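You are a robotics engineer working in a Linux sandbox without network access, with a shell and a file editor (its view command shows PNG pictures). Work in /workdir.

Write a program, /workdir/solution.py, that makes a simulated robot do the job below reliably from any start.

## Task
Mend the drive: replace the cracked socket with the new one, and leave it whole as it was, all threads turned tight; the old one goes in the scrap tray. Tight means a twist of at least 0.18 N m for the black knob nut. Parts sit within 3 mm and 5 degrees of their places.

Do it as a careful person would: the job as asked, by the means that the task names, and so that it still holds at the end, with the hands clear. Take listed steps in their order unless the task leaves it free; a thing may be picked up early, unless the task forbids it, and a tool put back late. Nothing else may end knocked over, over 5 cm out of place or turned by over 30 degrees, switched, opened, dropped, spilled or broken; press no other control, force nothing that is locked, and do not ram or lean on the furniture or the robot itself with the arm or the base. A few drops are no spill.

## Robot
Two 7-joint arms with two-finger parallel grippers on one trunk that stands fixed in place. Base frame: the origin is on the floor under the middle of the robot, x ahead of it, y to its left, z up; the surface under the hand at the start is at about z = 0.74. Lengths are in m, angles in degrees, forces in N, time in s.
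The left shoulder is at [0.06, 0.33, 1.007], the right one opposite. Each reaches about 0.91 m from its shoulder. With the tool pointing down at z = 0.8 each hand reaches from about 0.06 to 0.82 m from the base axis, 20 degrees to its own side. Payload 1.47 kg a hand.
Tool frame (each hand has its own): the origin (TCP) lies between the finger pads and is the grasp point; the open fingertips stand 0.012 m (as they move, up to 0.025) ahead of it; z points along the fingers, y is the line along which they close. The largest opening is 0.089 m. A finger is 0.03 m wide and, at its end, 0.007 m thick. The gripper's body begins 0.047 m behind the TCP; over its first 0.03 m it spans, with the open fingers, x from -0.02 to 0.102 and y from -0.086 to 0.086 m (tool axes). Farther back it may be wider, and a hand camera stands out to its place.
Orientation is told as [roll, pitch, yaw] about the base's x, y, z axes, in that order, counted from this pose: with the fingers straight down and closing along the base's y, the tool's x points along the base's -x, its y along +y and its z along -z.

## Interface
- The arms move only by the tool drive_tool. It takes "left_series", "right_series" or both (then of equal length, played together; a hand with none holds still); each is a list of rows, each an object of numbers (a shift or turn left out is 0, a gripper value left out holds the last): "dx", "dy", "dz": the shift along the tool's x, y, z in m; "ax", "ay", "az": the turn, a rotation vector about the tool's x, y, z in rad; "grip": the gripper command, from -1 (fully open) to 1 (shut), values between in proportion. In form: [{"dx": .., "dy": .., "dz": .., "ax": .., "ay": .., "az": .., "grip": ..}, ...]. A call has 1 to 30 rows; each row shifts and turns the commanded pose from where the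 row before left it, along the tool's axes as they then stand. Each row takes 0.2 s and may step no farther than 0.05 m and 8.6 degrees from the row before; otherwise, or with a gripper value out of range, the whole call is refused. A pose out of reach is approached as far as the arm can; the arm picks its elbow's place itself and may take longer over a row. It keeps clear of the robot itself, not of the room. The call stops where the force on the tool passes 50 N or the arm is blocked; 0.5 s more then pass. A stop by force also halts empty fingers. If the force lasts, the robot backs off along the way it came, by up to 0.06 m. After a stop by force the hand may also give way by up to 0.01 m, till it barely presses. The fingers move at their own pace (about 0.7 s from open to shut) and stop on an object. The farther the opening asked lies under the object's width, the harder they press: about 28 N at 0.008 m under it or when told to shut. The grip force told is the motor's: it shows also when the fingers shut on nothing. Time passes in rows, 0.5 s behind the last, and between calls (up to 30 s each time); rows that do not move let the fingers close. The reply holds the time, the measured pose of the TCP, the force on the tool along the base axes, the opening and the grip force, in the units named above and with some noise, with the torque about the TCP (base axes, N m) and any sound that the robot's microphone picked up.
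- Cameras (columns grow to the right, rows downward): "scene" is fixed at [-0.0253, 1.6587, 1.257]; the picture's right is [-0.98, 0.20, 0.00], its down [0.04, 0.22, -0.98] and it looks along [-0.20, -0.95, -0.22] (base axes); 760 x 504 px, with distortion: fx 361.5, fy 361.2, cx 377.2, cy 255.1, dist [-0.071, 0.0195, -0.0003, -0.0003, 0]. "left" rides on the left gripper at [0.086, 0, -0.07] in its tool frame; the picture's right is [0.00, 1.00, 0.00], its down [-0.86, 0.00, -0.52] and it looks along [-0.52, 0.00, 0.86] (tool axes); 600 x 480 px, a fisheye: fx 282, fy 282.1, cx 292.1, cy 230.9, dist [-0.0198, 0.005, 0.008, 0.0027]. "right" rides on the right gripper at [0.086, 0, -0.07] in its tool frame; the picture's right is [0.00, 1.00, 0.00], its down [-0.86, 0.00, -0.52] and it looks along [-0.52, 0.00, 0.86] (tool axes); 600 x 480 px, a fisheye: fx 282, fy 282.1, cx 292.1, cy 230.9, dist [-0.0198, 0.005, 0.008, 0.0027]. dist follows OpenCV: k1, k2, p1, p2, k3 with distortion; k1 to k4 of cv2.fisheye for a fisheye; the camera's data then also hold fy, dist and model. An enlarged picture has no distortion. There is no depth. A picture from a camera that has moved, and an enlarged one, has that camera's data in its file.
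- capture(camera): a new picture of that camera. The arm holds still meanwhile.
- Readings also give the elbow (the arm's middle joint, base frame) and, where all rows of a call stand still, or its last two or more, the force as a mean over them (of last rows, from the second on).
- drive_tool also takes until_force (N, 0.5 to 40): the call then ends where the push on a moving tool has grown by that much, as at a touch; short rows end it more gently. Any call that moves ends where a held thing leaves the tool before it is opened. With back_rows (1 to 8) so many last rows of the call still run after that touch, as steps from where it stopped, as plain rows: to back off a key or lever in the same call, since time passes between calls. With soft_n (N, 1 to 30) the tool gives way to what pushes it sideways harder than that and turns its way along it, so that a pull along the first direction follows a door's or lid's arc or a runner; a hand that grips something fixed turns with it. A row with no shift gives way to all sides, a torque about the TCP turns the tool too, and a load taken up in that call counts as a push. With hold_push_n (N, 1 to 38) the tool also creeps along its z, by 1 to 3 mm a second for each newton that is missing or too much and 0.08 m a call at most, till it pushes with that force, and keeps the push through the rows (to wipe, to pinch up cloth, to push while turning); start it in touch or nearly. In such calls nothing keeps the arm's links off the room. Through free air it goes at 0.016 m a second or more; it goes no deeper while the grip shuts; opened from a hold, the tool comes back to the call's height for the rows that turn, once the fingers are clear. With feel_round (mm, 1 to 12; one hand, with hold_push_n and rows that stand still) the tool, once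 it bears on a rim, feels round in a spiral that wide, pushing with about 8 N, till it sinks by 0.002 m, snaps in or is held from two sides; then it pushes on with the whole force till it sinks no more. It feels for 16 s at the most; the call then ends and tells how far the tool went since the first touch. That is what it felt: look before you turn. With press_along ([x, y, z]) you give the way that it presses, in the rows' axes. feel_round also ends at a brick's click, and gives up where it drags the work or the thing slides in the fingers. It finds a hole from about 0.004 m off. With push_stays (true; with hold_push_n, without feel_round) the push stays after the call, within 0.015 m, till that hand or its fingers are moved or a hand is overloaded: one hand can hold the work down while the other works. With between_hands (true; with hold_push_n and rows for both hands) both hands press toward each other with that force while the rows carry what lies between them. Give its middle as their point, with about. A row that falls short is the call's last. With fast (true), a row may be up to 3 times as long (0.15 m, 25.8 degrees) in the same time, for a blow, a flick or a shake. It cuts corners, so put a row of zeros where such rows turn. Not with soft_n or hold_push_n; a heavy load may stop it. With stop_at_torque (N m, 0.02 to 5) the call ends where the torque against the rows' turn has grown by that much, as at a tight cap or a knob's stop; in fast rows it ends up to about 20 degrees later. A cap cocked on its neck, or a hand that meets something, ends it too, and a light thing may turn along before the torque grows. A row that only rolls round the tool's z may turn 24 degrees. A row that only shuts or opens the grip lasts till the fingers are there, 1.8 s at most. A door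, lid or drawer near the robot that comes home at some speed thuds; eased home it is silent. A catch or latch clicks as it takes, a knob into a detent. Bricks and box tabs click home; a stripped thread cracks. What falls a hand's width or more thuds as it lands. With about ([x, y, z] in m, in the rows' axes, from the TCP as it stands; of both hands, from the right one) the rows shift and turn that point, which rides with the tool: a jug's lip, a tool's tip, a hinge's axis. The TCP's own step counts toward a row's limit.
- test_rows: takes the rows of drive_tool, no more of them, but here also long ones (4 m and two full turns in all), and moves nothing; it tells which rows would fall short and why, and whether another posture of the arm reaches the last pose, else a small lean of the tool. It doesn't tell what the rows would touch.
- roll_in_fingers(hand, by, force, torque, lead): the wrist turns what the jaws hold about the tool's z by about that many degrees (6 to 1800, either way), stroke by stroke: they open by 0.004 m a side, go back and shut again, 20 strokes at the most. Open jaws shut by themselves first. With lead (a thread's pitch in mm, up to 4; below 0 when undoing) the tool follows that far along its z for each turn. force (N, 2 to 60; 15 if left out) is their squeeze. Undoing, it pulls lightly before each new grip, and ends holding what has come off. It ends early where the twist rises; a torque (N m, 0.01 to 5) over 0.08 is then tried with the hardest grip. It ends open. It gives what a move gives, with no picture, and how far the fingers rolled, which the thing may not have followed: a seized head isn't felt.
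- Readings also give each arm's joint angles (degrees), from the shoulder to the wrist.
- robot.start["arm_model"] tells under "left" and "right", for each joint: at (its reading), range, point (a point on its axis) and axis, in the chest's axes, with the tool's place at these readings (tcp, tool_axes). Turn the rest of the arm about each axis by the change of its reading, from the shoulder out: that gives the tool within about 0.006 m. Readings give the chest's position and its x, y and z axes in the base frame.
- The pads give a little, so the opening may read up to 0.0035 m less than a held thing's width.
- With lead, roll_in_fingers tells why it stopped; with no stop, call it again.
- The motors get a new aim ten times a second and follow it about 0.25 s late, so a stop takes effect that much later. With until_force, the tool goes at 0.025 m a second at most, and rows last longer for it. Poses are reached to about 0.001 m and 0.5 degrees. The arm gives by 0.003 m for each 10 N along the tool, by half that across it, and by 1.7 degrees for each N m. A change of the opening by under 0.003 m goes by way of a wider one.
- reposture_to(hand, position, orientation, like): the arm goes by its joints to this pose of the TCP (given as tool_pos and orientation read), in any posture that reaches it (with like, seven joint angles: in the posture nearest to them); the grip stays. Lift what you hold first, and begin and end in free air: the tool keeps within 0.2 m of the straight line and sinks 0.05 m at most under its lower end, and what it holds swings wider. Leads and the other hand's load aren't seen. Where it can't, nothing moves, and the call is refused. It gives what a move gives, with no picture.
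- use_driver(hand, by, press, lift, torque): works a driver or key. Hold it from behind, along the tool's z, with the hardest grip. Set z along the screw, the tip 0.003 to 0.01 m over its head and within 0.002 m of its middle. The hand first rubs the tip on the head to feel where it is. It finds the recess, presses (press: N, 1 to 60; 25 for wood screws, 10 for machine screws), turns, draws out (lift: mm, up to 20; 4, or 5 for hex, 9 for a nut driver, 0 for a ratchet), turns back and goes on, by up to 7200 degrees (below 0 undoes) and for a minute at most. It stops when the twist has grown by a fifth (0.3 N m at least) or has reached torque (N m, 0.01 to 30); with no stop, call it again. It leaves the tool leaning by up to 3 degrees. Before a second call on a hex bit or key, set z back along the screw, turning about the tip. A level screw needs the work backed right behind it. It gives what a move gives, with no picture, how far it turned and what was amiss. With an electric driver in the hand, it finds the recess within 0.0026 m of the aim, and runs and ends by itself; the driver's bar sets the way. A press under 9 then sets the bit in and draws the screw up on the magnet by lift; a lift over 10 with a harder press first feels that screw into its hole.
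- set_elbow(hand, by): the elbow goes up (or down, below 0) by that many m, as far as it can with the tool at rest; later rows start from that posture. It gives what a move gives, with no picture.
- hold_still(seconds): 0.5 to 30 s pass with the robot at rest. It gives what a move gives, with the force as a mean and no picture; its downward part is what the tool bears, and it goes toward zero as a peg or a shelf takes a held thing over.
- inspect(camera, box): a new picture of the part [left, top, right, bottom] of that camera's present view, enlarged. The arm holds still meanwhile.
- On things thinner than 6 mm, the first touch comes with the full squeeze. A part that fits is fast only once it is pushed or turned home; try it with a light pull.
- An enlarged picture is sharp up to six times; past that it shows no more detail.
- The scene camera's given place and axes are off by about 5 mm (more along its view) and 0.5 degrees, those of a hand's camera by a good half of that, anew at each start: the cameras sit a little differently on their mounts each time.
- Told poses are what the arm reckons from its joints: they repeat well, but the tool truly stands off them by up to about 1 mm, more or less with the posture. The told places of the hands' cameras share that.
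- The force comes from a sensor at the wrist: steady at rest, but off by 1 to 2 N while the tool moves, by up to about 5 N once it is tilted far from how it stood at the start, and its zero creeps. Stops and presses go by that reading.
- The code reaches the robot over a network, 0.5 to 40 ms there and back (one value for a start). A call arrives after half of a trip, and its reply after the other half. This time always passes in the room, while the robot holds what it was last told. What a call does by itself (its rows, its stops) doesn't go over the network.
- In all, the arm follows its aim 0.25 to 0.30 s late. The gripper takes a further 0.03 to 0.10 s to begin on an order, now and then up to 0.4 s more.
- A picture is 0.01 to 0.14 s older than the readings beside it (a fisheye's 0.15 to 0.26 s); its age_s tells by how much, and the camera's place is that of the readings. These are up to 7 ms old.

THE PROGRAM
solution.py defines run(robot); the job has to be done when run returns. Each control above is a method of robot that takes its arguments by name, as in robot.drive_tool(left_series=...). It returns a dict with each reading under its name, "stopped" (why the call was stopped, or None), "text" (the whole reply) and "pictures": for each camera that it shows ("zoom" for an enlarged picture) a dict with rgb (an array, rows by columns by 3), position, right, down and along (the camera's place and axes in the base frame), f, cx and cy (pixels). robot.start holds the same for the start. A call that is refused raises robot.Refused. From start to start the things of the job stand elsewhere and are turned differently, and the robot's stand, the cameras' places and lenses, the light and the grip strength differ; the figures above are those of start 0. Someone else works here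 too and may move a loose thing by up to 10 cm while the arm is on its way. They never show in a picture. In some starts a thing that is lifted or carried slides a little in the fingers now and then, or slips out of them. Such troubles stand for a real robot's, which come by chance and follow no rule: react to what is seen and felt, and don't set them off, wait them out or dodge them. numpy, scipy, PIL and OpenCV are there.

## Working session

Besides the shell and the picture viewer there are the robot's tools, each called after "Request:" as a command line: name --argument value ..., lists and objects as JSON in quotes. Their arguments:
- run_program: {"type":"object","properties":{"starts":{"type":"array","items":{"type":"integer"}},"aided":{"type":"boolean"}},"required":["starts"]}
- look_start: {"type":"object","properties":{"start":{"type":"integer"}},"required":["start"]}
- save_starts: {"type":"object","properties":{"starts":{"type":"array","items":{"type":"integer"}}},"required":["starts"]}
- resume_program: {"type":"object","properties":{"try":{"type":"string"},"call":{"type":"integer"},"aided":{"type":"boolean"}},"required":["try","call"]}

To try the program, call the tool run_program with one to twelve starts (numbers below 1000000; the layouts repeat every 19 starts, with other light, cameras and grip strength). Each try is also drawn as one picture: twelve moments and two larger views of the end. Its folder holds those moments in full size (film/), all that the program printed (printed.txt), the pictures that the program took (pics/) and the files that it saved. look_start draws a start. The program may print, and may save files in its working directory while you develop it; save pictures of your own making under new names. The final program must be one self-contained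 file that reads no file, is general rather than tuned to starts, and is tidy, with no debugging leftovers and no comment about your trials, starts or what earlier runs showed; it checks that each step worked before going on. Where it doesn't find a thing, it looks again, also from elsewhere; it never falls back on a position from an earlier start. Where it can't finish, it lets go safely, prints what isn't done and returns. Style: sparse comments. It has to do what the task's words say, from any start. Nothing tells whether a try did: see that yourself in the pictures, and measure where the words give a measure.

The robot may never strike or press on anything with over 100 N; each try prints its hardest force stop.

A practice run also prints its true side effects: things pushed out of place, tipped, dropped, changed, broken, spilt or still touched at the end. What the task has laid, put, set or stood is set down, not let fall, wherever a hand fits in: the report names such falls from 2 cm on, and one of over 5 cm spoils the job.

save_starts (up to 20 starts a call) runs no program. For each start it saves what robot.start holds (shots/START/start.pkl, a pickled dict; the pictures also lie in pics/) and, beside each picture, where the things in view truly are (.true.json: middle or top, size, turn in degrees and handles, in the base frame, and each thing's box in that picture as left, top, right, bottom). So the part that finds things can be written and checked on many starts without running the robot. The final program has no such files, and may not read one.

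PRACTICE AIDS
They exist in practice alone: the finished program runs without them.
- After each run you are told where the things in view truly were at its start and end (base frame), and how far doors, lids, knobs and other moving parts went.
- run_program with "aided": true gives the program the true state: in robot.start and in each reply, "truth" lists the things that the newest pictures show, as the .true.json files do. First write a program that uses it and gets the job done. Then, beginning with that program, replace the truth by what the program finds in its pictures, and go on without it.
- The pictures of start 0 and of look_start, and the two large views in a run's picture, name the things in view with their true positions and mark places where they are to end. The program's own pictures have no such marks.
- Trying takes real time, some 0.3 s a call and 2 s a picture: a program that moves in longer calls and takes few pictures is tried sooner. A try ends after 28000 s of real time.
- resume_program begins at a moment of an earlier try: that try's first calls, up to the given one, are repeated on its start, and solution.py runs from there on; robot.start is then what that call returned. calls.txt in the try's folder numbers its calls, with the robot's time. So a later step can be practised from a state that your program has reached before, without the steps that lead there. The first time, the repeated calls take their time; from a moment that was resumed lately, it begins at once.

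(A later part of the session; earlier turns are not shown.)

```bash
cd /workdir && cat src/e_find.py src/f_arm.py
```

```text
# ---------------------------------------------------------------- finding things

def twists(*ranges):
    """A grid of twists. Each range is (axis 0 to 5, half its width, step), in millimetres or degrees."""
    steps = [np.arange(-round(half / step), round(half / step) + 1) * step for _, half, step in ranges]
    grid = np.zeros((np.prod([len(values) for values in steps]), 6))
    grid[:, [axis for axis, *_ in ranges]] = list(product(*steps))
    return grid * spread(1, 1)


def sweep(views, body, others, grid, blur):
    """Move the body by that twist of the grid which lays its outline best on the edges in the pictures."""
    turned = Rotation.from_rotvec(grid[:, 3:]).as_matrix() @ body.T[:3, :3]
    scores = np.zeros(len(grid))
    for view in views:
        points, tangents = view.outline(body, [body, *others])
        if len(points) < 5:
            continue
        some = slice(None, None, 1 + len(points) // 200)
        parent = view.tool if body.held else np.eye(4)
        places = apply(parent, points[some] @ turned.transpose(0, 2, 1) + (body.T[:3, 3] + grid[:, :3])[:, None])
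        pixels, along, weights = view.strokes(places, tangents[some] @ (parent[:3, :3] @ turned).transpose(0, 2, 1))
        grain = sample(cv2.GaussianBlur(view.grain, (0, 0), max(0.5, blur * view.scale(places))), pixels)
        x, y = along[..., 0], along[..., 1]
        scores += (weights * (grain[..., 0] * (x * x - y * y) + grain[..., 1] * 2 * x * y)).sum(1) * some.step
    body.T = nudged(body.T, grid[np.argmax(scores - 1e-6 * np.linalg.norm(grid, axis=1))])


def layer(views, tint, xs, ys, z, bodies=()):
    """How much each cell of a level grid has the tint in every view that shows it; nan if none does."""
    cells = np.stack([*np.meshgrid(xs, ys, indexing="ij"), np.full((len(xs), len(ys)), z)], -1).reshape(-1, 3)
    values = np.full(len(cells), np.nan, np.float32)
    for view in views:
        shown = view.shows(cells, bodies)
        values[shown] = np.fmin(values[shown], sample(view.tints[tint], view.project(cells[shown])))
    return values.reshape(len(xs), len(ys))


def top_and_rim(shape, T, cell):
    """Points on the upper faces of a shape at pose T, and points on the ground just round it."""
    steps = np.arange(-shape.radius - 0.02, shape.radius + 0.02, cell)
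    xy = np.stack(np.meshgrid(steps, steps), -1).reshape(-1, 2) + apply(T, shape.middle)[:2]
    tops, drawn = np.full(len(xy), -1.0), np.zeros(len(xy), bool)
    for solid in (solid.moved(T) for solid in shape.solids):
        rising = solid.normals[:, 2] > 0.01
        z = ((solid.offsets - xy @ solid.normals[:, :2].T)[:, rising] / solid.normals[rising, 2]).min(1)
        higher = (solid.distance(np.c_[xy, z]) < 1e-6) & (z > tops)
        tops[higher], drawn[higher] = z[higher], solid.drawn
    away = cv2.distanceTransform((tops < 0).astype(np.uint8).reshape(len(steps), -1), cv2.DIST_L2, 3).ravel() * cell
    top, rim = np.c_[xy, tops][drawn], level(xy[(away > 0.008) & (away < 0.019)], 0)
    shuffle = np.random.default_rng(0).permutation
    return shuffle(top)[:60], shuffle(rim)[:40]


def likely_poses(views, body, others, centre, radius, rests, floor, count):
    """The poses near centre at which the body's colour fills its outline and stops there, best first."""
    cell = float(np.clip(body.shape.radius / 16, 0.002, 0.006))
    pad, half = int((1.5 * body.shape.radius + 0.03) / cell), int(radius / cell)
    steps = np.arange(-half - pad, half + pad + 1) * cell

    @lru_cache(None)
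    def tinted(height):
        return np.nan_to_num(layer(views, body.tint, centre[0] + steps, centre[1] + steps, floor + height, others), nan=0.3)

    def mean_under(points):
        corners = np.round(points[:, :2] / cell).astype(int) + pad
        return sum(tinted(round(z / 0.008) * 0.008)[i:i + 2 * half + 1, j:j + 2 * half + 1]
                   for (i, j), z in zip(corners, points[:, 2])) / len(points)

    peaks = []
    for rest in rests:
        T = body.shape.resting(rest)
        top, rim = top_and_rim(body.shape, T, cell)
        for yaw in np.arange(0, 360 / (body.fold if rest[2, 2] > 0.9 else 1), 7.5):
            scores = mean_under(top @ turn("z", yaw).T) - 0.6 * mean_under(rim @ turn("z", yaw).T)
            for i, j in zip(*np.nonzero((scores > 0.25) & (scores >= cv2.dilate(scores, np.ones((9, 9)))))):
                place = flat(centre[0] + (i - half) * cell, centre[1] + (j - half) * cell, floor, yaw)
                peaks.append((float(scores[i, j]), place @ T))
    chosen = []
    for score, T in sorted(peaks, key=lambda peak: -peak[0])[:600]:
        if len(chosen) < count and all(
                distance > 0.5 * body.shape.radius or angle > 20 for distance, angle in (apart(T, U) for _, U in chosen)):
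            chosen.append((score, T))
    return chosen


def find(views, body, others, centre, radius, rests=(np.eye(3),), floor=BENCH, least=0.5, count=8):
    """Search for a body lying near centre. Moves it there and tells if it was found."""
    size = body.shape.radius / MM
    step = max(1.5, size / 45)
    grid = twists((0, 4 * step, step), (1, 4 * step, step), (5, 9, float(np.degrees(step / size))))
    before, results = body.T, []
    for colour, T in likely_poses(views, body, others, centre, radius, rests, floor, count):
        body.T = T
        sweep(views, body, others, grid, step / 2)
        fit(views, {body: spread((5, 5, 1.5), (0.3, 0.3, 8))}, others, (2 * step, step, 1.0))
        if body.match >= least:
            results.append((body.match + 0.5 * colour, body.match, body.T))
    if not results:
        body.T, body.match = before, 0.0
        return False
    _, body.match, body.T = max(results, key=lambda result: result[0])
    return True


# ---------------------------------------------------------------- arms

ARM_LENGTH, WRIST_BACK, WRIST_ASIDE = 0.649, 0.247, 0.076
FULL_OPENING = 0.089
TRAVEL_HEIGHT = BENCH + 0.24
STILL = {}


def row(T):
    """The row that moves the tool by T, told in its own frame."""
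    values = np.round(twist_between(np.eye(4), T), 7)
    return {key: float(value) for key, value in zip(("dx", "dy", "dz", "ax", "ay", "az"), values) if value}


def grip_row(opening):
    return {"grip": float(np.clip(1 - 2 * opening / FULL_OPENING, -1, 1))}


def rows_through(start, waypoints, pace):
    rows = []
    for end in waypoints:
        distance, angle = apart(start, end)
        count = max(1, int(np.ceil(max(distance / pace, angle / min(8.4, 600 * pace)))))
        poses = [nudged(start, twist_between(start, end) * k / count) for k in range(count + 1)]
        rows += [row(inv(a) @ b) for a, b in zip(poses, poses[1:])]
        start = end
    return rows


class Arm:
    def __init__(self, robot, side, readings):
        self.robot, self.side, self.readings = robot, side, readings
        self.sign = 1 if side == "left" else -1
        chest = pose(readings["chest position"], np.array(readings["chest axes"]).T)
        self.shoulder = apply(chest, robot.start["arm_model"][side]["point"][1])
        self.mount, self.calibrated = np.zeros(6), False
        self.load = self.hold = None

    def read(self, name):
        return np.array(self.readings[f"{self.side}_{name}"], float)

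    @property
    def pose(self):
        return pose(self.read("tool_pos"), Rotation.from_euler("xyz", self.read("orientation"), degrees=True).as_matrix() @ DOWN)

    @property
    def width(self):
        return float(self.read("grip_width"))

    def heard(self, sound):
        return any("heard" in line and sound in line for line in self.readings["text"].splitlines())

    # Reach

    def slack(self, T):
        """How much farther the arm could stretch with the tool at T."""
        inward = self.shoulder - (T[:3, 3] - WRIST_BACK * T[:3, 2])
        aside = unit(inward - (inward @ T[:3, 2]) * T[:3, 2])
        return ARM_LENGTH - np.linalg.norm(inward - WRIST_ASIDE * aside)

    def bearing(self, T):
        x, y, _ = T[:3, 3] - WRIST_BACK * T[:3, 2] - self.shoulder
        return np.degrees(np.arctan2(y, x))

    def roll(self, T):
        """The last joint's turn from the middle of its range, anticlockwise from above."""
        return (yaw_of(T[:3, :3] @ DOWN) - self.bearing(T)) % 360 - 180

    def reaches(self, T):
        return 0.012 <= self.slack(T) <= 0.42 and abs(self.roll(T)) <= 160

    def within_reach(self, T):
        inward = unit((self.shoulder - T[:3, 3]) * [1, 1, 0])
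        for _ in range(200):
            if self.slack(T) >= 0.01:
                break
            T = shifted(T, 0.002 * inward)
        return T

    def way_up(self, T, height):
        """Poses from T up to a height, drawn in toward the shoulder where the reach ends."""
        rise = max(0.0, height - T[2, 3])
        return [self.within_reach(raised(T, z)) for z in np.linspace(0, rise, 2 + int(rise / 0.044))[1:]]

    def upright(self, position, roll):
        T = pose(position, DOWN)
        return pose(position, turn("z", roll + 180 + self.bearing(T)) @ DOWN)

    # Moving

    def drive(self, rows, **options):
        """Play the rows. Tells whether they ran to their end, without a stop by force or torque."""
        for first in range(0, len(rows), 30):
            self.readings.update(self.robot.drive_tool(**{f"{self.side}_series": rows[first:first + 30]}, **options))
            text, stopped = self.readings["text"], self.readings["stopped"]
            if "out of reach" in text:
                raise Trouble(f"the {self.side} hand fell short of its aim")
            if stopped and (not options or "left the tool" in text):
                raise Trouble(f"the {self.side} hand was stopped: {stopped}")
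            if stopped:
                return False
        return True

    def move(self, *waypoints, pace=0.045):
        self.drive(rows_through(self.pose, waypoints, pace) + [STILL])

    def feel(self, *waypoints, force=5.0, pace=0.005):
        """Move slowly and stop at a touch. Tells whether the way was free."""
        return self.drive(rows_through(self.pose, waypoints, pace) + [STILL], until_force=force)

    def settle(self, T):
        for _ in range(3):
            distance, angle = apart(self.pose, T)
            if distance < 0.25 * MM and angle < 0.2:
                break
            self.move(T, pace=0.005)

    def grip(self, opening):
        self.drive([grip_row(opening)])

    def travel(self, target):
        """Go to the target over the top of everything on the bench."""
        height = TRAVEL_HEIGHT
        if self.load:
            hanging = apply(target @ self.load.T, self.load.shape.corners)[:, 2].min() - target[2, 3]
            height = max(height - 0.03, BENCH + 0.17 - hanging)
        down = [target] + self.way_up(target, height)
        distance, angle = apart(self.pose, target)
        if distance < 0.03 and angle < 25 and abs(self.roll(self.pose) - self.roll(target)) < 30:
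            return self.move(target, pace=0.02)
        up = self.way_up(self.pose, height)
        if self.load:
            start, end = up[-1], down[-1]
            swing = self.roll(end) + self.bearing(end) - self.roll(start) - self.bearing(start)
            middle = pose((start[:3, 3] + end[:3, 3]) / 2, turn("z", swing / 2) @ start[:3, :3])
            return self.move(*up, self.within_reach(middle), *down[::-1], pace=0.04)
        if self.pose[2, 3] < height - 0.01:
            self.move(*up)
        self.reposture(down[-1])
        self.move(*down[::-1])

    def reposture(self, T):
        """Go to T by the joints, with the elbow up in the plane of the arm."""
        like = [-self.sign * self.bearing(T), 15, 0, 115, 0, 75, self.sign * self.roll(T)]
        angles = Rotation.from_matrix(T[:3, :3] @ DOWN).as_euler("xyz", degrees=True)
        self.readings.update(self.robot.reposture_to(hand=self.side, position=T[:3, 3].tolist(),
                                                     orientation=angles.tolist(), like=[float(a) for a in like]))
        if apart(self.pose, T)[0] > 0.02:
            raise Trouble(f"the {self.side} hand did not get to its aim")

    def rest(self):
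        place = self.upright(self.shoulder + [0.22, self.sign * 0.16, 0.09], 0)
        if apart(self.pose, place)[0] > 0.03:
            self.travel(place)

    # Looking

    def first_view(self):
        self.wide = View(self.robot.start["pictures"][self.side], self.pose, self.width, self.mount)
        return self.wide

    def look(self, points=None):
        """A new picture: the whole view, or an enlarged one of these points."""
        time.sleep(0.25)
        if points is None:
            picture = self.robot.capture(camera=self.side)["pictures"][self.side]
        else:
            pixels = self.wide.project(apply(self.wide.tool @ inv(self.pose), points))
            size = np.array(self.wide.rgb.shape[1::-1])
            low, high = np.clip(pixels.min(0), 0, size), np.clip(pixels.max(0), 0, size)
            half = np.clip((high - low).max() / 2 + 15, 60, 190)
            centre = np.clip((low + high) / 2, half, size - half)
            corners = [int(value) for value in (*(centre - half), *(centre + half))]
            picture = self.robot.inspect(camera=self.side, box=corners)["pictures"]["zoom"]
        return View(picture, self.pose, self.width, self.mount)
```

```bash
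cd /workdir && cat src/g_job.py
```

```text
# ---------------------------------------------------------------- parts and the bench

# A way to hold a part, in its frame: where the fingertips go, the hand's yaw, the part's width, the opening.
Grip = namedtuple("Grip", "x tip yaw width opening")
Hold = namedtuple("Hold", "tool width opening lean cost")
LEANS = (0, 7, -7, 14, -14, 22, -22, 30, -30)
LOOK_HEIGHT = 0.07
ON_BENCH = spread((4, 4, 1), (0.3, 0.3, 5))
ON_DRIVE = spread(2, (1, 1, 3))
IN_HAND = spread((2, 0.7, 2), (0.7, 2, 1.5))


class Part(Body):
    """A part of the drive. Its seat is given in the frame's axes; the last `guided` millimetres lead into it."""

    def __init__(self, name, shape, seat, guided, grips, tint="dull", fold=1, threaded=False):
        super().__init__(shape, np.eye(4), tint, fold)
        self.name, self.seat, self.guided, self.threaded = name, pose(np.array(seat) * MM), guided * MM, threaded
        self.grips, self.seated, self.offset = grips, True, np.eye(4)

    def holds(self):
        for (rank, grip), flip, lean in product(enumerate(self.grips), range(0, 360, 45 if self.threaded else 180), LEANS):
            R = turn("z", grip.yaw + flip) @ turn("y", lean) @ DOWN
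            tip = np.array([grip.x, 0, grip.tip + 0.2 * abs(lean)]) * MM
            cost = 60 * rank + 8 * abs(lean) + (40 if flip and not self.threaded else 0)
            yield Hold(pose(tip - R[:, 2] * tip_reach(grip.width * MM), R), grip.width * MM, grip.opening * MM, lean, cost)


def drive_parts():
    """The parts in the order in which they come off, and last the new socket."""
    socket_grips = [Grip(0, 7.6, 270, 67, 77), Grip(18.5, 6, 180, 21.6, 42)]
    nuts = [Part(f"knob nut {n}", nut_shape(), (x, 0, 123.7), 6.5, [Grip(0, 9.5, 22.5, 29, 38)], "dark", 8, threaded=True)
            for n, x in ((1, -105), (2, 105))]
    return nuts + [
        Part("guard", guard_shape(), (0, 0, 117.9), 12, [Grip(0, 10, 180, 36.6, 54)], fold=2),
        Part("spring pack", spring_shape(), (27.5, -48.05, 117.6), 12, [Grip(0, 2.2, 180, 11.5, 28)], fold=2),
        Part("motor", motor_shape(), (-42.2, 0, 12.4), 15, [Grip(0, 87, 180, 52.5, 70)]),
        Part("keeper", keeper_shape(), (47.85, 0, 96.8), 16, [Grip(0, 6, 270, 22, 40)], "blue", 2),
        Part("cracked socket", socket_shape(), (29.3, 0, 76.4), 6, socket_grips),
        Part("new socket", socket_shape(), (29.3, 0, 76.4), 6, socket_grips, "orange")]


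class BenchMap:
    """Where the bench is bare, and how tall the unknown things on it may be."""
    CELL = 0.005
    XS, YS = np.arange(0.1, 1.05, CELL), np.arange(-0.8, 0.9, CELL)

    def __init__(self, views, known):
        covered = layer(views, "other", self.XS, self.YS, BENCH, known)
        _, patches, sizes, _ = cv2.connectedComponentsWithStats((covered < 0.5).astype(np.uint8))
        self.bare = np.isin(patches, 1 + np.flatnonzero(sizes[1:, cv2.CC_STAT_AREA] > 0.2 * sizes[1:, cv2.CC_STAT_AREA].max()))
        unknown = ~self.bare & ~np.isnan(covered) & (np.cumsum(self.bare, axis=0) > 0)
        self.heights = np.clip(2.5 * (self.inside(unknown) - 0.012), 0, 0.27)

    def inside(self, mask):
        return cv2.distanceTransform(mask.astype(np.uint8), cv2.DIST_L2, 5) * self.CELL

    def cells(self, points):
        index = np.round((points[..., :2] - [self.XS[0], self.YS[0]]) / self.CELL).astype(int)
        return np.clip(index[..., 0], 0, len(self.XS) - 1), np.clip(index[..., 1], 0, len(self.YS) - 1)

    def headroom(self, points):
        return (points[:, 2] - BENCH - self.heights[self.cells(points)]).min()

    def room(self, margins):
        """For each cell, the distance to the nearest thing, with an extra margin round each of these bodies."""
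        room = self.inside(self.bare)
        for body, margin in margins:
            outside = np.ones(room.shape, np.uint8)
            cv2.fillConvexPoly(outside, cv2.convexHull(np.c_[self.cells(apply(body.T, body.shape.corners))[::-1]]), 0)
            room = np.minimum(room, self.inside(outside) - margin)
        return room


def stroke_of(hold):
    return 90 if hold.lean else 180


def winding(hold, degrees, step=22.5):
    """Rows that turn a held nut about its own axis, anticlockwise from above."""
    count = int(np.ceil(abs(degrees) / min(step, 8.4 if hold.lean else 22.5)))
    return [row(inv(hold.tool) @ flat(0, 0, 0, degrees / count) @ hold.tool)] * count


def rising(hold, height):
    return [row(inv(hold.tool) @ raised(hold.tool, height))]


# ---------------------------------------------------------------- the job

class Job:
    def __init__(self, robot):
        self.robot, readings = robot, dict(robot.start)
        self.arms = [Arm(robot, side, readings) for side in ("left", "right")]
        self.parts = drive_parts()
        *self.covers, self.old, self.new = self.parts
        self.new.seated = False
        self.frame = frame_shape()
        self.drive = Body(self.frame, flat(0, 0, BENCH))
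        self.tray = Body(tray_shape(), np.eye(4), "red", 2)
        self.loose = []
        self.rebuild()

    def steps(self):
        yield "find the drive, the new socket and the scrap tray", self.survey
        for part in self.covers:
            yield f"take off the {part.name}", lambda part=part: self.carry(part, None, self.park)
        yield "put the cracked socket in the scrap tray", lambda: self.carry(self.old, self.tray_places, self.scrap)
        for part in [self.new] + self.covers[::-1]:
            yield f"fit the {part.name}", lambda part=part: self.carry(part, self.seat_places, self.install)

    # What is where

    def rebuild(self):
        """Make the drive's shape that of the frame with the parts now seated on it."""
        self.drive.shape = joined([(self.frame, np.eye(4))] + [(part.shape, part.seat @ part.offset)
                                                               for part in self.parts if part.seated])

    def bodies(self, but=None):
        return [body for body in [self.drive] + self.loose if body is not but]

    def held(self):
        return [arm.load for arm in self.arms if arm.load]

    def survey(self):
        views = [arm.first_view() for arm in self.arms]
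        self.hunt(self.drive, (0.6, 0.0), 0.4, views, least=0.3)
        self.main = min(self.arms, key=lambda arm: np.linalg.norm(arm.shoulder - self.drive.T[:3, 3]))
        views += self.call_up(self.main)
        for body in (self.tray, self.new):
            self.hunt(body, (0.55, 0.0), 0.5, views, least=0.25)
            self.loose.append(body)
        self.bench = BenchMap(views, self.bodies())

    def call_up(self, arm):
        """Clear the way for an arm. The first time, find out how its camera sits, by views all round the drive."""
        for other in self.arms:
            if other is not arm:
                other.rest()
        if arm.calibrated:
            return []
        views, middle = [], self.drive.T[:3, 3]
        for roll, lean in ((-140, 0), (-50, -18), (40, 8), (135, -15)):
            R = arm.upright(middle, roll)[:3, :3] @ turn("y", lean)
            aim = apply(pose(rotation=R), (0.05, 0, -0.17)) + middle + UP * 0.08
            arm.travel(arm.within_reach(pose((*aim[:2], TRAVEL_HEIGHT + 0.02), R)))
            views.append(arm.look())
        for _ in range(2):
            fit(views, {self.drive: spread((8, 8, 1), (0.1, 0.1, 3))}, self.loose, (8, 5, 3, 2, 1), calibrate=True)
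            if self.drive.match > 0.5:
                arm.calibrated = True
                return views
            arm.mount[:] = 0
            self.hunt(self.drive, middle[:2], 0.15, views[-1:], least=0.3)
        raise Trouble("the drive does not look as it should")

    def hunt(self, body, centre, radius, views, least=0.5):
        """Find a body on the bench, in the given views or else in new ones from all round."""
        others = self.held() if body is self.drive else self.bodies(body) + self.held()
        if views and find(views, body, others, centre, radius, least=least):
            return
        for (dx, dy), roll in (((0, 0), 100), ((0, -0.5), -100), ((0, 0.5), 100), ((0.4, -0.3), 0), ((-0.4, 0), -140)):
            spot = np.array([centre[0] + dx * radius, centre[1] + dy * radius, TRAVEL_HEIGHT + 0.04])
            arm = next((arm for arm in self.arms if arm.load), min(self.arms, key=lambda arm: np.linalg.norm(arm.shoulder - spot)))
            for other in self.arms:
                if other is not arm:
                    other.rest()
            arm.travel(arm.within_reach(arm.upright(spot, roll)))
            if find([arm.look()], body, others, centre, radius + 0.1, least=least):
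                return
        raise Trouble("it is nowhere to be seen")

    def measure(self, arm, doubts, points, reaches=(5, 3, 1.5, 1)):
        view = arm.look(points)
        fit([view], doubts, self.bodies() + self.held(), reaches)
        return view

    def measure_loose(self, arm, body, least=0.5):
        """Look closely at a body on the bench, and search for it if it is not where it was."""
        before = body.T
        self.measure(arm, {body: ON_BENCH}, apply(body.T, body.shape.corners))
        if body.match < least or apart(before, body.T)[0] > 0.008:
            body.T = before
            self.hunt(body, before[:2, 3], 0.14, [arm.look()], 0.7 * least)
            twins = [body.T @ flat(0, 0, 0, 360 * k / body.fold) for k in range(body.fold)]
            body.T = min(twins, key=lambda T: apart(before, T)[1])
            return False
        return True

    def measure_seated(self, arm, part):
        """Look closely at a part on the drive, which for now is not counted into the drive's shape."""
        before = self.drive.T
        part.T = before @ part.seat @ part.offset
        view = arm.look(apply(part.T, part.shape.corners * 1.4 - 0.4 * part.shape.middle))
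        if part.threaded:
            sweep([view], part, self.bodies(), twists((0, 2, 1), (1, 2, 1), (5, 22, 3)), 0.5)
        fit([view], {self.drive: ON_BENCH, part: ON_DRIVE}, self.loose, (4, 2.5, 1.5, 1))
        if self.drive.match < 0.45:
            self.drive.T = before
            self.hunt(self.drive, before[:2, 3], 0.14, [arm.look()], 0.4)
            return False
        if part.match < 0.4:
            raise Trouble(f"the {part.name} is not on its seat")
        part.offset = inv(self.drive.T @ part.seat) @ part.T
        return True

    def measure_held(self, arm, part, beyond=(), doubts=None):
        """Find how the part sits in the fingers, in one picture with whatever else is to be measured."""
        self.check_grip(arm)
        before = part.T
        points = np.vstack([apply(arm.pose @ part.T, part.shape.corners), *beyond])
        view = self.measure(arm, {part: IN_HAND, **(doubts or {})}, points, (3, 2, 1.2, 1))
        if part.match < 0.6 or apart(before, part.T)[0] > 0.002:
            first = part.match, part.T
            part.T = before
            sweep([view], part, self.bodies(), twists((0, 12, 1.5), (2, 12, 1.5), (4, 24, 3)), 0.8)
            fit([view], {part: IN_HAND}, self.bodies(), (2, 1.2, 1))
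            part.match, part.T = max(first, (part.match, part.T), key=lambda result: result[0])
        if part.match < 0.4:
            part.T = before
            raise Trouble(f"the {part.name} does not sit in the fingers as it should")

    def check_grip(self, arm):
        if abs(arm.width - arm.hold.width) > 0.006:
            raise Trouble(f"the {arm.load.name} is not in the fingers")

    # Planning

    def clear(self, tool, opening, part, on_drive):
        hand = hand_shape(round(opening / MM), True)
        if self.bench.headroom(apply(tool, hand.skin)) < 0.0005:
            return False
        return all(gap(body.shape, body.T, hand, tool) > (-0.001 if on_drive and body is self.drive else 0.003)
                   for body in self.bodies(part))

    def stations(self, part, T, hold, on_drive, way):
        """The tool's poses for working on the part at T; on a stud they span a whole stroke."""
        turns = np.linspace(0, way * stroke_of(hold), 3) if part.threaded and on_drive else [0]
        return [T @ flat(0, 0, 0, angle) @ hold.tool for angle in turns]

    def strain(self, arm, tools):
        if not all(arm.reaches(tool) for tool in tools):
            return np.inf
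        return max(abs(arm.roll(tool)) + 3000 * max(0, 0.03 - arm.slack(tool)) for tool in tools) / 2

    def best_place(self, arm, part, hold, places, on_drive):
        stations = [self.stations(part, T, hold, on_drive, -1) for T in places]
        strains = [self.strain(arm, tools) for tools in stations]
        for k in np.argsort(strains, kind="stable")[:12]:
            if strains[k] < np.inf and all(self.clear(tool, hold.opening, part, on_drive) for tool in stations[k]):
                return places[k]
        return None

    def plan(self, part, places=None):
        """An arm and a hold that can take the part from where it is and, if places are given, put it at one."""
        to_seat = places == self.seat_places
        options = []
        for arm, hold in product([self.main] if part.seated or to_seat else self.arms, part.holds()):
            tools = self.stations(part, self.standing(part), hold, part.seated, 1)
            options.append((hold.cost + self.strain(arm, tools) + 100 * (arm is not self.main), arm, hold, tools))
        for cost, arm, hold, tools in sorted(options, key=lambda option: option[0]):
            if cost < np.inf and (not places or self.best_place(arm, part, hold, places(part), to_seat) is not None):
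                if all(self.clear(tool, hold.opening, part, part.seated) for tool in tools):
                    return arm, hold
        return None, None

    def standing(self, part):
        """The part's pose, taken to be upright on its seat or on the bench."""
        if part.seated:
            return levelled(self.drive.T @ part.seat @ part.offset)
        return flat(*part.T[:2, 3], self.drive.T[2, 3], yaw_of(part.T))

    def seat_places(self, part):
        seat = levelled(self.drive.T @ part.seat)
        return [seat @ flat(0, 0, 0, yaw) for yaw in (range(0, 360, 15) if part.threaded else [0])]

    def tray_places(self, part):
        floor = flat(*self.tray.T[:2, 3], self.drive.T[2, 3] + 0.004, yaw_of(self.tray.T))
        return [floor @ flat(x, y, 0, yaw) for yaw in (0, 180, 90, 270, 30, 210, 150, 330)
                for x, y in ((0, 0), (0, 0.015), (0, -0.015), (0.02, 0), (-0.02, 0))]

    def parking_place(self, arm, part, arms):
        """A bare place on the bench, near by and well in reach of these arms."""
        tall = part.shape.corners[:, 2].max() > 0.06
        room = self.bench.room([(body, (0.11 if tall else 0.03) if body in (self.new, self.tray) else 0.0)
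                                for body in self.bodies(part)])
        here = arm.pose @ part.T
        spots = np.stack(np.meshgrid(self.bench.XS[::3], self.bench.YS[::3]), -1).reshape(-1, 2)
        spots = spots[np.all([np.abs(np.linalg.norm(spots - a.shoulder[:2], axis=1) - 0.47) < 0.2 for a in arms], axis=0)]
        options = []
        for swing in (0, 30, -30, 60, -60, 90, -90, 135, -135, 180):
            yaw = yaw_of(here) + swing
            outline = part.shape.skin[::5] @ turn("z", yaw)[:2].T
            free = room[self.bench.cells(spots[:, None] + outline)].min(1)
            costs = np.linalg.norm(spots - here[:2, 3], axis=1) - 8 * np.minimum(free, 0.055) + abs(swing) / 1500
            options += [(cost, *spot, yaw) for cost, spot in zip(costs[free > 0.015], spots[free > 0.015])]
        for _, x, y, yaw in sorted(options)[:3000]:
            place = flat(x, y, self.drive.T[2, 3], yaw)
            tool = place @ inv(part.T)
            if arm.reaches(tool) and abs(arm.roll(tool)) < 135 and self.clear(tool, arm.hold.opening + 0.012, part, False):
                return place
        raise Trouble(f"there is no room on the bench for the {part.name}")

    # Handling

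    def carry(self, part, places, deliver):
        """Take a part and deliver it, by way of the bench if no one hold serves both ends. Tries several times."""
        for attempt in range(8):
            arm = self.main
            try:
                arm, hold = self.plan(part, places)
                direct = arm is not None
                if not direct:
                    arm, hold = self.plan(part)
                if arm is None:
                    raise Trouble(f"no hand can get at the {part.name}")
                self.call_up(arm)
                if self.pick(arm, part, hold):
                    if direct:
                        return deliver(arm, part)
                    self.park(arm, part, self.arms if places == self.tray_places or arm is not self.main else None)
            except (Trouble, self.robot.Refused) as trouble:
                print(f"{part.name}: {trouble}")
                self.let_go()
        raise Trouble(f"the {part.name} could not be moved")

    def pick(self, arm, part, hold):
        """Take hold of a part and lift it. Tells False if it has been moved and needs a new plan."""
        arm.travel(arm.within_reach(raised(self.standing(part) @ hold.tool, LOOK_HEIGHT)))
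        arm.grip(hold.opening + 0.01)
        seated, part.seated = part.seated, False
        try:
            if seated:
                self.rebuild()
            if not (self.measure_seated(arm, part) if seated else self.measure_loose(arm, part)):
                return False
            target = (levelled(part.T) if seated else self.standing(part)) @ hold.tool
            arm.grip(hold.opening)
            if not arm.feel(arm.within_reach(raised(target, 0.035)), target):
                raise Trouble(f"the fingers met something on the way to the {part.name}")
            before = part.T
            self.measure(arm, {part: ON_DRIVE if seated else ON_BENCH}, apply(part.T, part.shape.corners), (3, 1.5, 1))
            if part.match < 0.4 or apart(before, part.T)[0] > 0.004:
                raise Trouble(f"the {part.name} is not between the fingers")
            target = shifted(target, (part.T[:3, 3] - before[:3, 3]) * [1, 1, 0])
            arm.settle(target)
            arm.grip(0)
            if abs(arm.width - hold.width) > 0.005:
                raise Trouble(f"the fingers missed the {part.name}")
            in_hand = inv(arm.pose) @ part.T
            if seated and part.threaded:
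                self.unscrew(arm, hold)
                in_hand = inv(hold.tool)
            elif not arm.feel(raised(arm.pose, part.guided + 0.01), force=15):
                raise Trouble(f"the {part.name} does not come loose")
            seated = False
        finally:
            if seated:
                part.seated = True
                self.rebuild()
        self.loose = [body for body in self.loose if body is not part]
        arm.load, arm.hold, part.held, part.T = part, hold, True, in_hand
        self.check_grip(arm)
        return True

    def unscrew(self, arm, hold):
        stroke, pull = stroke_of(hold), 0.004
        start, unloaded = arm.pose, arm.read("wrist_force")[2]
        for count in range(1, 1 + 9 * 360 // stroke):
            arm.drive([grip_row(hold.width - 0.01)] + winding(hold, stroke) + rising(hold, pull) + [STILL] * 3)
            if unloaded - arm.read("mean force")[2] < 2.5 and arm.feel(raised(arm.pose, 0.012), force=4, pace=0.003):
                return
            start = raised(start, stroke / 360 * MM)
            arm.drive(rising(hold, start[2, 3] - arm.pose[2, 3]) + [grip_row(hold.opening)] + winding(hold, -stroke) + [STILL])
            if apart(arm.pose, start)[0] > 0.7 * MM or apart(arm.pose, start)[1] > 3:
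                arm.settle(start)
            unloaded = arm.read("wrist_force")[2]
        raise Trouble("the nut does not come off")

    def release(self, arm):
        part, tool = arm.load, arm.pose
        arm.grip(arm.hold.opening)
        arm.load, part.held, part.T = None, False, tool @ part.T
        arm.move(arm.within_reach(raised(tool, 0.025)), arm.within_reach(raised(tool, LOOK_HEIGHT)), pace=0.015)

    def set_down(self, arm, part, place):
        target = place @ inv(part.T)
        if not arm.feel(raised(target, 0.005)):
            raise Trouble(f"something is in the way of the {part.name}")
        if arm.feel(raised(target, -0.006), force=3, pace=0.002):
            raise Trouble(f"the {part.name} found nothing to stand on")
        self.release(arm)
        self.loose.append(part)

    def park(self, arm, part, arms=None):
        place = self.parking_place(arm, part, arms or [arm])
        arm.travel(arm.within_reach(raised(place @ inv(part.T), 0.035)))
        self.measure_held(arm, part)
        self.set_down(arm, part, place)
        self.measure_loose(arm, part)

    def scrap(self, arm, part):
        for _ in range(3):
            place = self.best_place(arm, part, arm.hold, self.tray_places(part), False)
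            if place is None:
                raise Trouble("the scrap tray is out of reach")
            arm.travel(arm.within_reach(raised(place @ inv(part.T), LOOK_HEIGHT)))
            self.measure_held(arm, part)
            before = self.tray.T
            if self.measure_loose(arm, self.tray, 0.4):
                self.set_down(arm, part, shifted(place, (self.tray.T[:3, 3] - before[:3, 3]) * [1, 1, 0]))
                self.measure(arm, {part: ON_DRIVE}, apply(self.tray.T, self.tray.shape.corners))
                return
        raise Trouble("the scrap tray does not stay put")

    def install(self, arm, part):
        hold = arm.hold
        place = self.best_place(arm, part, hold, self.seat_places(part), True)
        if place is None:
            raise Trouble(f"the {part.name}'s seat is out of reach")
        seat = inv(levelled(self.drive.T)) @ place

        def aim(height):
            return raised(levelled(self.drive.T) @ seat, height) @ inv(part.T)

        def sight():
            before = self.drive.T
            self.measure_held(arm, part, [apply(before @ seat, part.shape.corners * 1.3 - 0.3 * part.shape.middle)], {self.drive: ON_BENCH})
            if self.drive.match < 0.45:
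                self.drive.T = before
                self.hunt(self.drive, before[:2, 3], 0.14, [arm.look()], 0.4)
                raise Trouble("the drive has been moved")

        arm.travel(arm.within_reach(aim(LOOK_HEIGHT)))
        sight()
        for _ in range(4):
            if not arm.feel(arm.within_reach(aim(0.045)), aim(part.guided + 0.004)):
                raise Trouble(f"something is in the way of the {part.name}")
            sight()
            arm.settle(aim(part.guided + 0.003))
            if self.thread(arm, part, aim) if part.threaded else self.push_home(arm, aim(0)):
                break
            arm.feel(raised(arm.pose, aim(part.guided + 0.004)[2, 3] - arm.pose[2, 3]), force=15)
        else:
            raise Trouble(f"the {part.name} does not go in")
        self.release(arm)
        part.offset = np.eye(4)
        try:
            self.measure_seated(arm, part)
        finally:
            part.seated = True
            self.rebuild()
        shift, angle = apart(np.eye(4), part.offset)
        if shift > 0.002 or (tilt_of(part.offset) if part.threaded else angle) > 3:
            raise Trouble(f"the {part.name} sits {shift / MM:.1f} mm and {angle:.0f} degrees off")

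    def push_home(self, arm, home):
        arm.feel(raised(home, -0.004), force=8, pace=0.002)
        if arm.pose[2, 3] - home[2, 3] > 0.003:
            return False
        arm.feel(raised(arm.pose, -0.008), force=12, pace=0.001)
        return arm.pose[2, 3] - home[2, 3] < 0.0012

    def thread(self, arm, nut, aim):
        hold = arm.hold._replace(tool=arm.hold.tool)
        stroke = stroke_of(hold)
        unloaded = arm.read("wrist_force")[2]
        arm.feel(aim(nut.guided - 0.004), force=3, pace=0.001)
        start = arm.pose
        for _ in range(3):
            arm.drive(rising(hold, -0.001) + winding(hold, -stroke, 12) + [STILL] * 2, stop_at_torque=0.1)
            arm.drive(rising(hold, 0.005) + [STILL] * 3)
            if unloaded - arm.read("mean force")[2] > 2.5:
                break
            arm.drive(winding(hold, stroke) + rising(hold, -0.004))
        else:
            return False
        arm.drive(rising(hold, -0.004))
        for _ in range(9 * 360 // stroke):
            start = raised(start, -stroke / 360 * MM)
            arm.drive([grip_row(hold.opening)] + winding(hold, stroke) + [STILL])
            arm.settle(start)
            arm.grip(0)
            if not arm.drive(winding(hold, -stroke, 8) + [STILL], stop_at_torque=0.1):
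                break
        for _ in range(30):
            arm.drive([STILL] * 3)
            if abs(arm.read("moment")[2]) > 0.3:
                break
            arm.drive(winding(hold, -3))
        return True

    def let_go(self):
        """After a mishap: put down what is still held, and raise the hands."""
        for arm in self.arms:
            part = arm.load
            if part and abs(arm.width - arm.hold.width) < 0.006:
                arm.feel(raised(arm.pose, 0.02), force=15)
                place = self.parking_place(arm, part, [arm])
                arm.travel(arm.within_reach(raised(place @ inv(part.T), 0.035)))
                self.set_down(arm, part, place)
            elif part:
                arm.load, part.held, part.T = None, False, flat(*arm.pose[:2, 3], BENCH, yaw_of(arm.pose @ part.T))
                self.loose.append(part)
            if arm.pose[2, 3] < TRAVEL_HEIGHT - 0.02:
                arm.grip(arm.width + 0.01)
                arm.move(*arm.way_up(arm.pose, TRAVEL_HEIGHT), pace=0.02)


def run(robot):
    job = Job(robot)
    steps = list(job.steps())
    for done, (name, step) in enumerate(steps):
        try:
            step()
        except (Trouble, robot.Refused) as trouble:
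            print(f"Stopped: {trouble}. Not done: " + "; ".join(name for name, _ in steps[done:]) + ".")
            break
    else:
        print("The drive is mended.")
    for arm in job.arms:
        arm.rest()
```

```bash
cd /workdir && cat dev/hook.py dev/t7.py dev/vis.py; ls runs; ls runs/011*
```

```text
# ---- dev hooks
import pickle,traceback,sys
np.set_printoptions(precision=2,suppress=True,linewidth=220)
LOG=open('log.txt','w');T0=time.time();CALLS=[0];NV=[0]
def log(*a): sys.modules['builtins'].print(*a,file=LOG,flush=True)
_print=print
def print(*a): _print(*a);log('PRINT',*a)
def pstr(T): return '%s y%.1f t%.1f'%(T[:3,3]*1000,yaw_of(T),tilt_of(T))
def hstr(T): return '%s r%s'%(T[:3,3]*1000,Rotation.from_matrix(T[:3,:3]@DOWN).as_euler('xyz',degrees=True).round(1))
class Spy:
    def __init__(s,r): s.r=r;s.start=r.start;s.Refused=r.Refused
    def __getattr__(s,n):
        def f(**k):
            CALLS[0]+=1
            try: o=getattr(s.r,n)(**k)
            except s.Refused as e: log('REFUSED',n,e,k);raise
            if n in('capture','inspect'): return o
            sd=k.get('hand') or ('left' if 'left_series' in k else 'right');g=lambda x:np.array(o.get(sd+'_'+x,[]))
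            ex=[l for l in o['text'].split('\n') if l and not l.startswith(('left_','right_','chest','t:','left joints','right joints'))]
            log('   c%d %s %s t%.0f n%d %s p%s o%s F%s M%s w%.1f q%s %s %s'%(CALLS[0],n[:5],sd[0],o['t'],len(k.get(sd+'_series',[])),{a:b for a,b in k.items() if not a.endswith('series') and n=='drive_tool'} or '',(g('tool_pos')*1e3).round(1),g('orientation'),g('mean force') if len(g('mean force')) else g('wrist_force'),g('moment'),g('grip_width')*1e3,g('joint angles').round().astype(int),o['stopped'] or '',' '.join(ex)[:200]))
            return o
        return f
def nm(b): return getattr(b,'name',b.tint)
_fit=fit;QUIET=[0]
def fit(views,doubts,others=(),*a,**k):
    b4=[b.T for b in doubts];_fit(views,doubts,others,*a,**k)
    if QUIET[0]: return
    log('  fit',[getattr(v,'n',0) for v in views],*['%s m%.2f %s d%s |'%(nm(b),b.match,hstr(b.T) if b.held else pstr(b.T),twist_between(T,b.T)*[1e3,1e3,1e3,57.3,57.3,57.3]) for b,T in zip(doubts,b4)],'mount %s'%(views[0].mount*[1e3,1e3,1e3,57.3,57.3,57.3]) if k.get('calibrate') else '')
    v=views[-1];bodies=list(doubts)+[b for b in others if b not in doubts]
    im=(255*(v.rgb/255)**0.7).astype('u1')
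    for b,c in zip(doubts,[(255,0,0),(255,255,0),(0,255,255)]):
        for u in v.project(apply(b.world(v.tool),v.outline(b,bodies)[0])): cv2.circle(im,(int(u[0]*16),int(u[1]*16)),12,c,-1,cv2.LINE_AA,4)
    cv2.imwrite('v%03d.jpg'%getattr(v,'n',0),im[::-1,::-1,::-1])
_find=find
def find(views,body,*a,**k):
    QUIET[0]+=1;t=time.time()
    try: r=_find(views,body,*a,**k)
    finally: QUIET[0]-=1
    log('  find',[getattr(v,'n',0) for v in views],nm(body),r,'m%.2f'%body.match,pstr(body.T),'%.1fs'%(time.time()-t));return r
_look=Arm.look
def look(self,*a,**k):
    v=_look(self,*a,**k);NV[0]+=1;v.n=NV[0]
    p=dict(v.picture);p['rgb']=cv2.imencode('.jpg',np.asarray(p['rgb'])[...,::-1],[1,97])[1].tobytes()
    pickle.dump(dict(p=p,tool=v.tool,width=self.width,mount=self.mount.copy()),open('v%03d.pk'%v.n,'wb'));return v
Arm.look=look
def traced(n):
    f=getattr(Job,n)
    def g(self,*a,**k):
        log('>',n,*[nm(x) if isinstance(x,Body) else x.side if isinstance(x,Arm) else 'lean %s'%x.lean if isinstance(x,Hold) else '' for x in a],'(real %.0f)'%(time.time()-T0))
        return f(self,*a,**k)
    setattr(Job,n,g)
for n in 'carry pick park scrap install let_go hunt unscrew thread push_home'.split():
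    if hasattr(Job,n): traced(n)
_run=run
def run(robot):
    try: _run(Spy(robot))
    except Exception: log(traceback.format_exc());_print(traceback.format_exc()[-1500:])
    log('END real %.0f'%(time.time()-T0))
exec(open('/workdir/dev/vis.py').read())
exec(open('/workdir/src/f_arm.py').read());exec(open('/workdir/src/g_job.py').read())
class R:
    Refused=KeyError
ims=[]
for i in map(int,sys.argv[1:]):
    V,L=shot(i);R.start=V[0].d;J=Job(R);t=time.time()
    V=[a.first_view() for a in J.arms];J.drive.T=L['drive frame'];J.main=J.arms[0]
    J.new.T=L['new socket'];J.loose=[J.new];find(V,J.tray,[J.drive],(.55,0),.5,least=.25);J.loose.append(J.tray)
    J.bench=BenchMap(V,J.bodies());out=[]
    def fake(arm,T):
        J.arms[0].readings.update({arm.side+'_tool_pos':T[:3,3],arm.side+'_orientation':Rotation.from_matrix(T[:3,:3]@DOWN).as_euler('xyz',degrees=True)})
    def go(p,places):
        for k in range(3):
            arm,h=J.plan(p,places);direct=arm is not None
            if not direct: arm,h=J.plan(p)
            if arm is None: out.append(p.name+' FAIL');return
            T=J.standing(p)@h.tool;fake(arm,T);p.seated=False;J.rebuild();p.T=inv(h.tool);arm.hold=h;J.loose=[b for b in J.loose if b is not p]
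            if direct and places: P=J.best_place(arm,p,h,places(p),places==J.seat_places)
            else: P=J.parking_place(arm,p,J.arms if not direct and (places==J.tray_places or arm is not J.main) else [arm])
            out.append('%s:%s l%d r%.0f>%.0f'%(p.name[:3],arm.side[0],h.lean,arm.roll(T),arm.roll(P@h.tool)));p.T=P
            if direct and places==J.seat_places: p.seated=True;J.rebuild()
            else:
                J.loose.append(p)
                cv2.polylines(im,[cv2.convexHull(np.c_[J.bench.cells(apply(P,p.shape.corners))[::-1]]*2)],True,(255,0,0))
            if direct: return
        out.append('LOOP')
    im=cv2.resize(np.dstack([J.bench.heights*900,J.bench.bare*120,J.bench.bare*0]).astype('u1'),None,fx=2,fy=2,interpolation=0)
    for b in J.bodies(): cv2.polylines(im,[cv2.convexHull(np.c_[J.bench.cells(apply(b.T,b.shape.corners))[::-1]]*2)],True,(255,255,255))
    try:
        for p in J.covers: go(p,None)
        go(J.old,J.tray_places)
        for p in [J.new]+J.covers[::-1]: go(p,J.seat_places)
    except Trouble as e: out.append(str(e))
    print(i,*out,'%.0fs'%(time.time()-t),sep=' | ',flush=True);ims.append(np.ascontiguousarray(im[::-1,::-1]))
show(ims,3,'/tmp/m%s.png'%sys.argv[1])
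import pickle,glob,os,sys,time
for f in ['a_head','b_solid','c_parts','d_view','e_find']:
    if os.path.exists(f'/workdir/src/{f}.py'): exec(compile(open(f'/workdir/src/{f}.py').read(),f,'exec'))
np.set_printoptions(precision=2,suppress=True,linewidth=200)
def tool_of(d,side): return pose(d[side+'_tool_pos'],Rotation.from_euler('xyz',d[side+'_orientation'],degrees=True).as_matrix()@DOWN)
def load(f,mount,side=None):
    d=pickle.load(open(f,'rb'));side=side or d['side']
    p=d['pictures'].get(side) or d['pictures']['zoom']
    v=View(p,tool_of(d,side),d[side+'_grip_width'],mount);v.d=d;v.name=f[-22:];return v
def overlay(v,bodies,z=1,grip=False):
    im=(255*(v.rgb/255)**0.7).astype('u1');im=cv2.resize(im,None,fx=z,fy=z,interpolation=cv2.INTER_CUBIC)
    cols=[(255,0,0),(255,255,0),(0,255,255),(255,0,255),(0,255,0),(255,128,0),(128,128,255),(255,255,255)]
    for i,b in enumerate(bodies):
        if not hasattr(b.shape,'points'): continue
        P,_=v.outline(b,bodies)
        for u in (v.project(apply(b.world(v.tool),P))+.5)*z-.5: cv2.circle(im,(int(u[0]*16),int(u[1]*16)),14,cols[i%8],-1,cv2.LINE_AA,4)
    if grip:
        for s in v.hand.solids:
            for a,b,*_ in s.edges():
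                u=v.project(apply(v.tool,np.linspace(a,b,12)))*z
                if np.abs(u).max()<3000: cv2.polylines(im,[u.astype('i4')],False,(0,255,0))
    im=np.ascontiguousarray(im[::-1,::-1]);cv2.putText(im,getattr(v,'name',''),(3,14),0,.45,(255,255,0))
    return im
def show(ims,cols=3,f='/tmp/m.png'):
    h=max(i.shape[0] for i in ims);w=max(i.shape[1] for i in ims);W=np.zeros((h*((len(ims)+cols-1)//cols),w*cols,3),'u1')
    for k,i in enumerate(ims): W[h*(k//cols):h*(k//cols)+i.shape[0],w*(k%cols):w*(k%cols)+i.shape[1]]=i
    cv2.imwrite(f,W[...,::-1])
def pstr(T): return '%s yaw %.2f tilt %.2f'%(T[:3,3]*1000,yaw_of(T),tilt_of(T))
def ortho(v,T,z,xr,yr,res=0.2):
    xs=np.arange(*xr,res);ys=np.arange(*yr,res)[::-1]
    X=np.stack([*np.meshgrid(xs,ys),np.full((len(ys),len(xs)),z)],-1)*MM
    u=v.project(apply(T,X)).astype('f4')
    im=cv2.remap((255*(v.rgb/255)**0.7).astype('u1'),u,None,cv2.INTER_LINEAR)
    for x in range(int(np.ceil(xr[0]/10))*10,int(xr[1]),10):
        i=int(round((x-xr[0])/res));im[::4,i]=(255,0,0);cv2.putText(im,str(x),(i+2,10),0,.35,(255,255,0))
    for y in range(int(np.ceil(yr[0]/10))*10,int(yr[1]),10):
        i=int(round((ys[0]-y)/res))
        if 0<=i<len(ys): im[i,::4]=(255,0,0);cv2.putText(im,str(y),(0,i-2),0,.35,(255,255,0))
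    return im

import json
def shot(i):
    d=pickle.load(open(f'/workdir/shots/{i}/start.pkl','rb'));L={}
    for c in ('left','right','scene'):
        for f in glob.glob(f'/workdir/shots/{i}/pics/*_{c}.true.json'):
            for t in (lambda j: j if isinstance(j,list) else j['things'])(json.load(open(f))):
                if 'centre' in t: L[t['name']]=flat(*t['centre'][:2],.74,t['yaw'])
    V=[View(d['pictures'][s],tool_of(d,s),d[s+'_grip_width'],np.zeros(6)) for s in ('left','right')]
    for v,s in zip(V,'LR'): v.name=f'{i}{s}';v.d=d
    if 'drive frame' in L: L['drive frame']=L['drive frame']@flat(0,.007,0)
    return V,L
SEATS=dict(socket=(29.3,0,76.4),keeper=(47.85,0,96.8),motor=(-42.2,0,12.4),spring=(27.5,-48.05,117.6),guard=(0,0,117.9))
def whole(): return joined([(frame_shape(),np.eye(4))]+[(globals()[n+'_shape'](),pose(np.array(c)*MM)) for n,c in SEATS.items()]+[(nut_shape(),flat(x,0,.1238)) for x in (.105,-.105)])
002_start0
003_start0
004_start0
005_start0
006_start0
007_start0
008_start0
009_start0
010_start0
011_start0
c_put.pkl
calls.txt
fA_0.pkl
fA_1.pkl
fA_2.pkl
fA_3.pkl
fA_4.pkl
fA_5.pkl
fB_0.pkl
fB_1.pkl
fB_2.pkl
fB_3.pkl
film
film.png
gB_0.pkl
gB_1.pkl
gB_2.pkl
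gB_3.pkl
kB_0.pkl
kB_1.pkl
kB_2.pkl
log.txt
nB_0.pkl
nB_1.pkl
nB_2.pkl
nB_3.pkl
nB_4.pkl
old_held.pkl
old_open.pkl
old_up.pkl
pics
printed.txt
solution.py
tA_0.pkl
tA_1.pkl
tA_2.pkl
tray.pkl
uB_0.pkl
uB_1.pkl
uB_2.pkl
```

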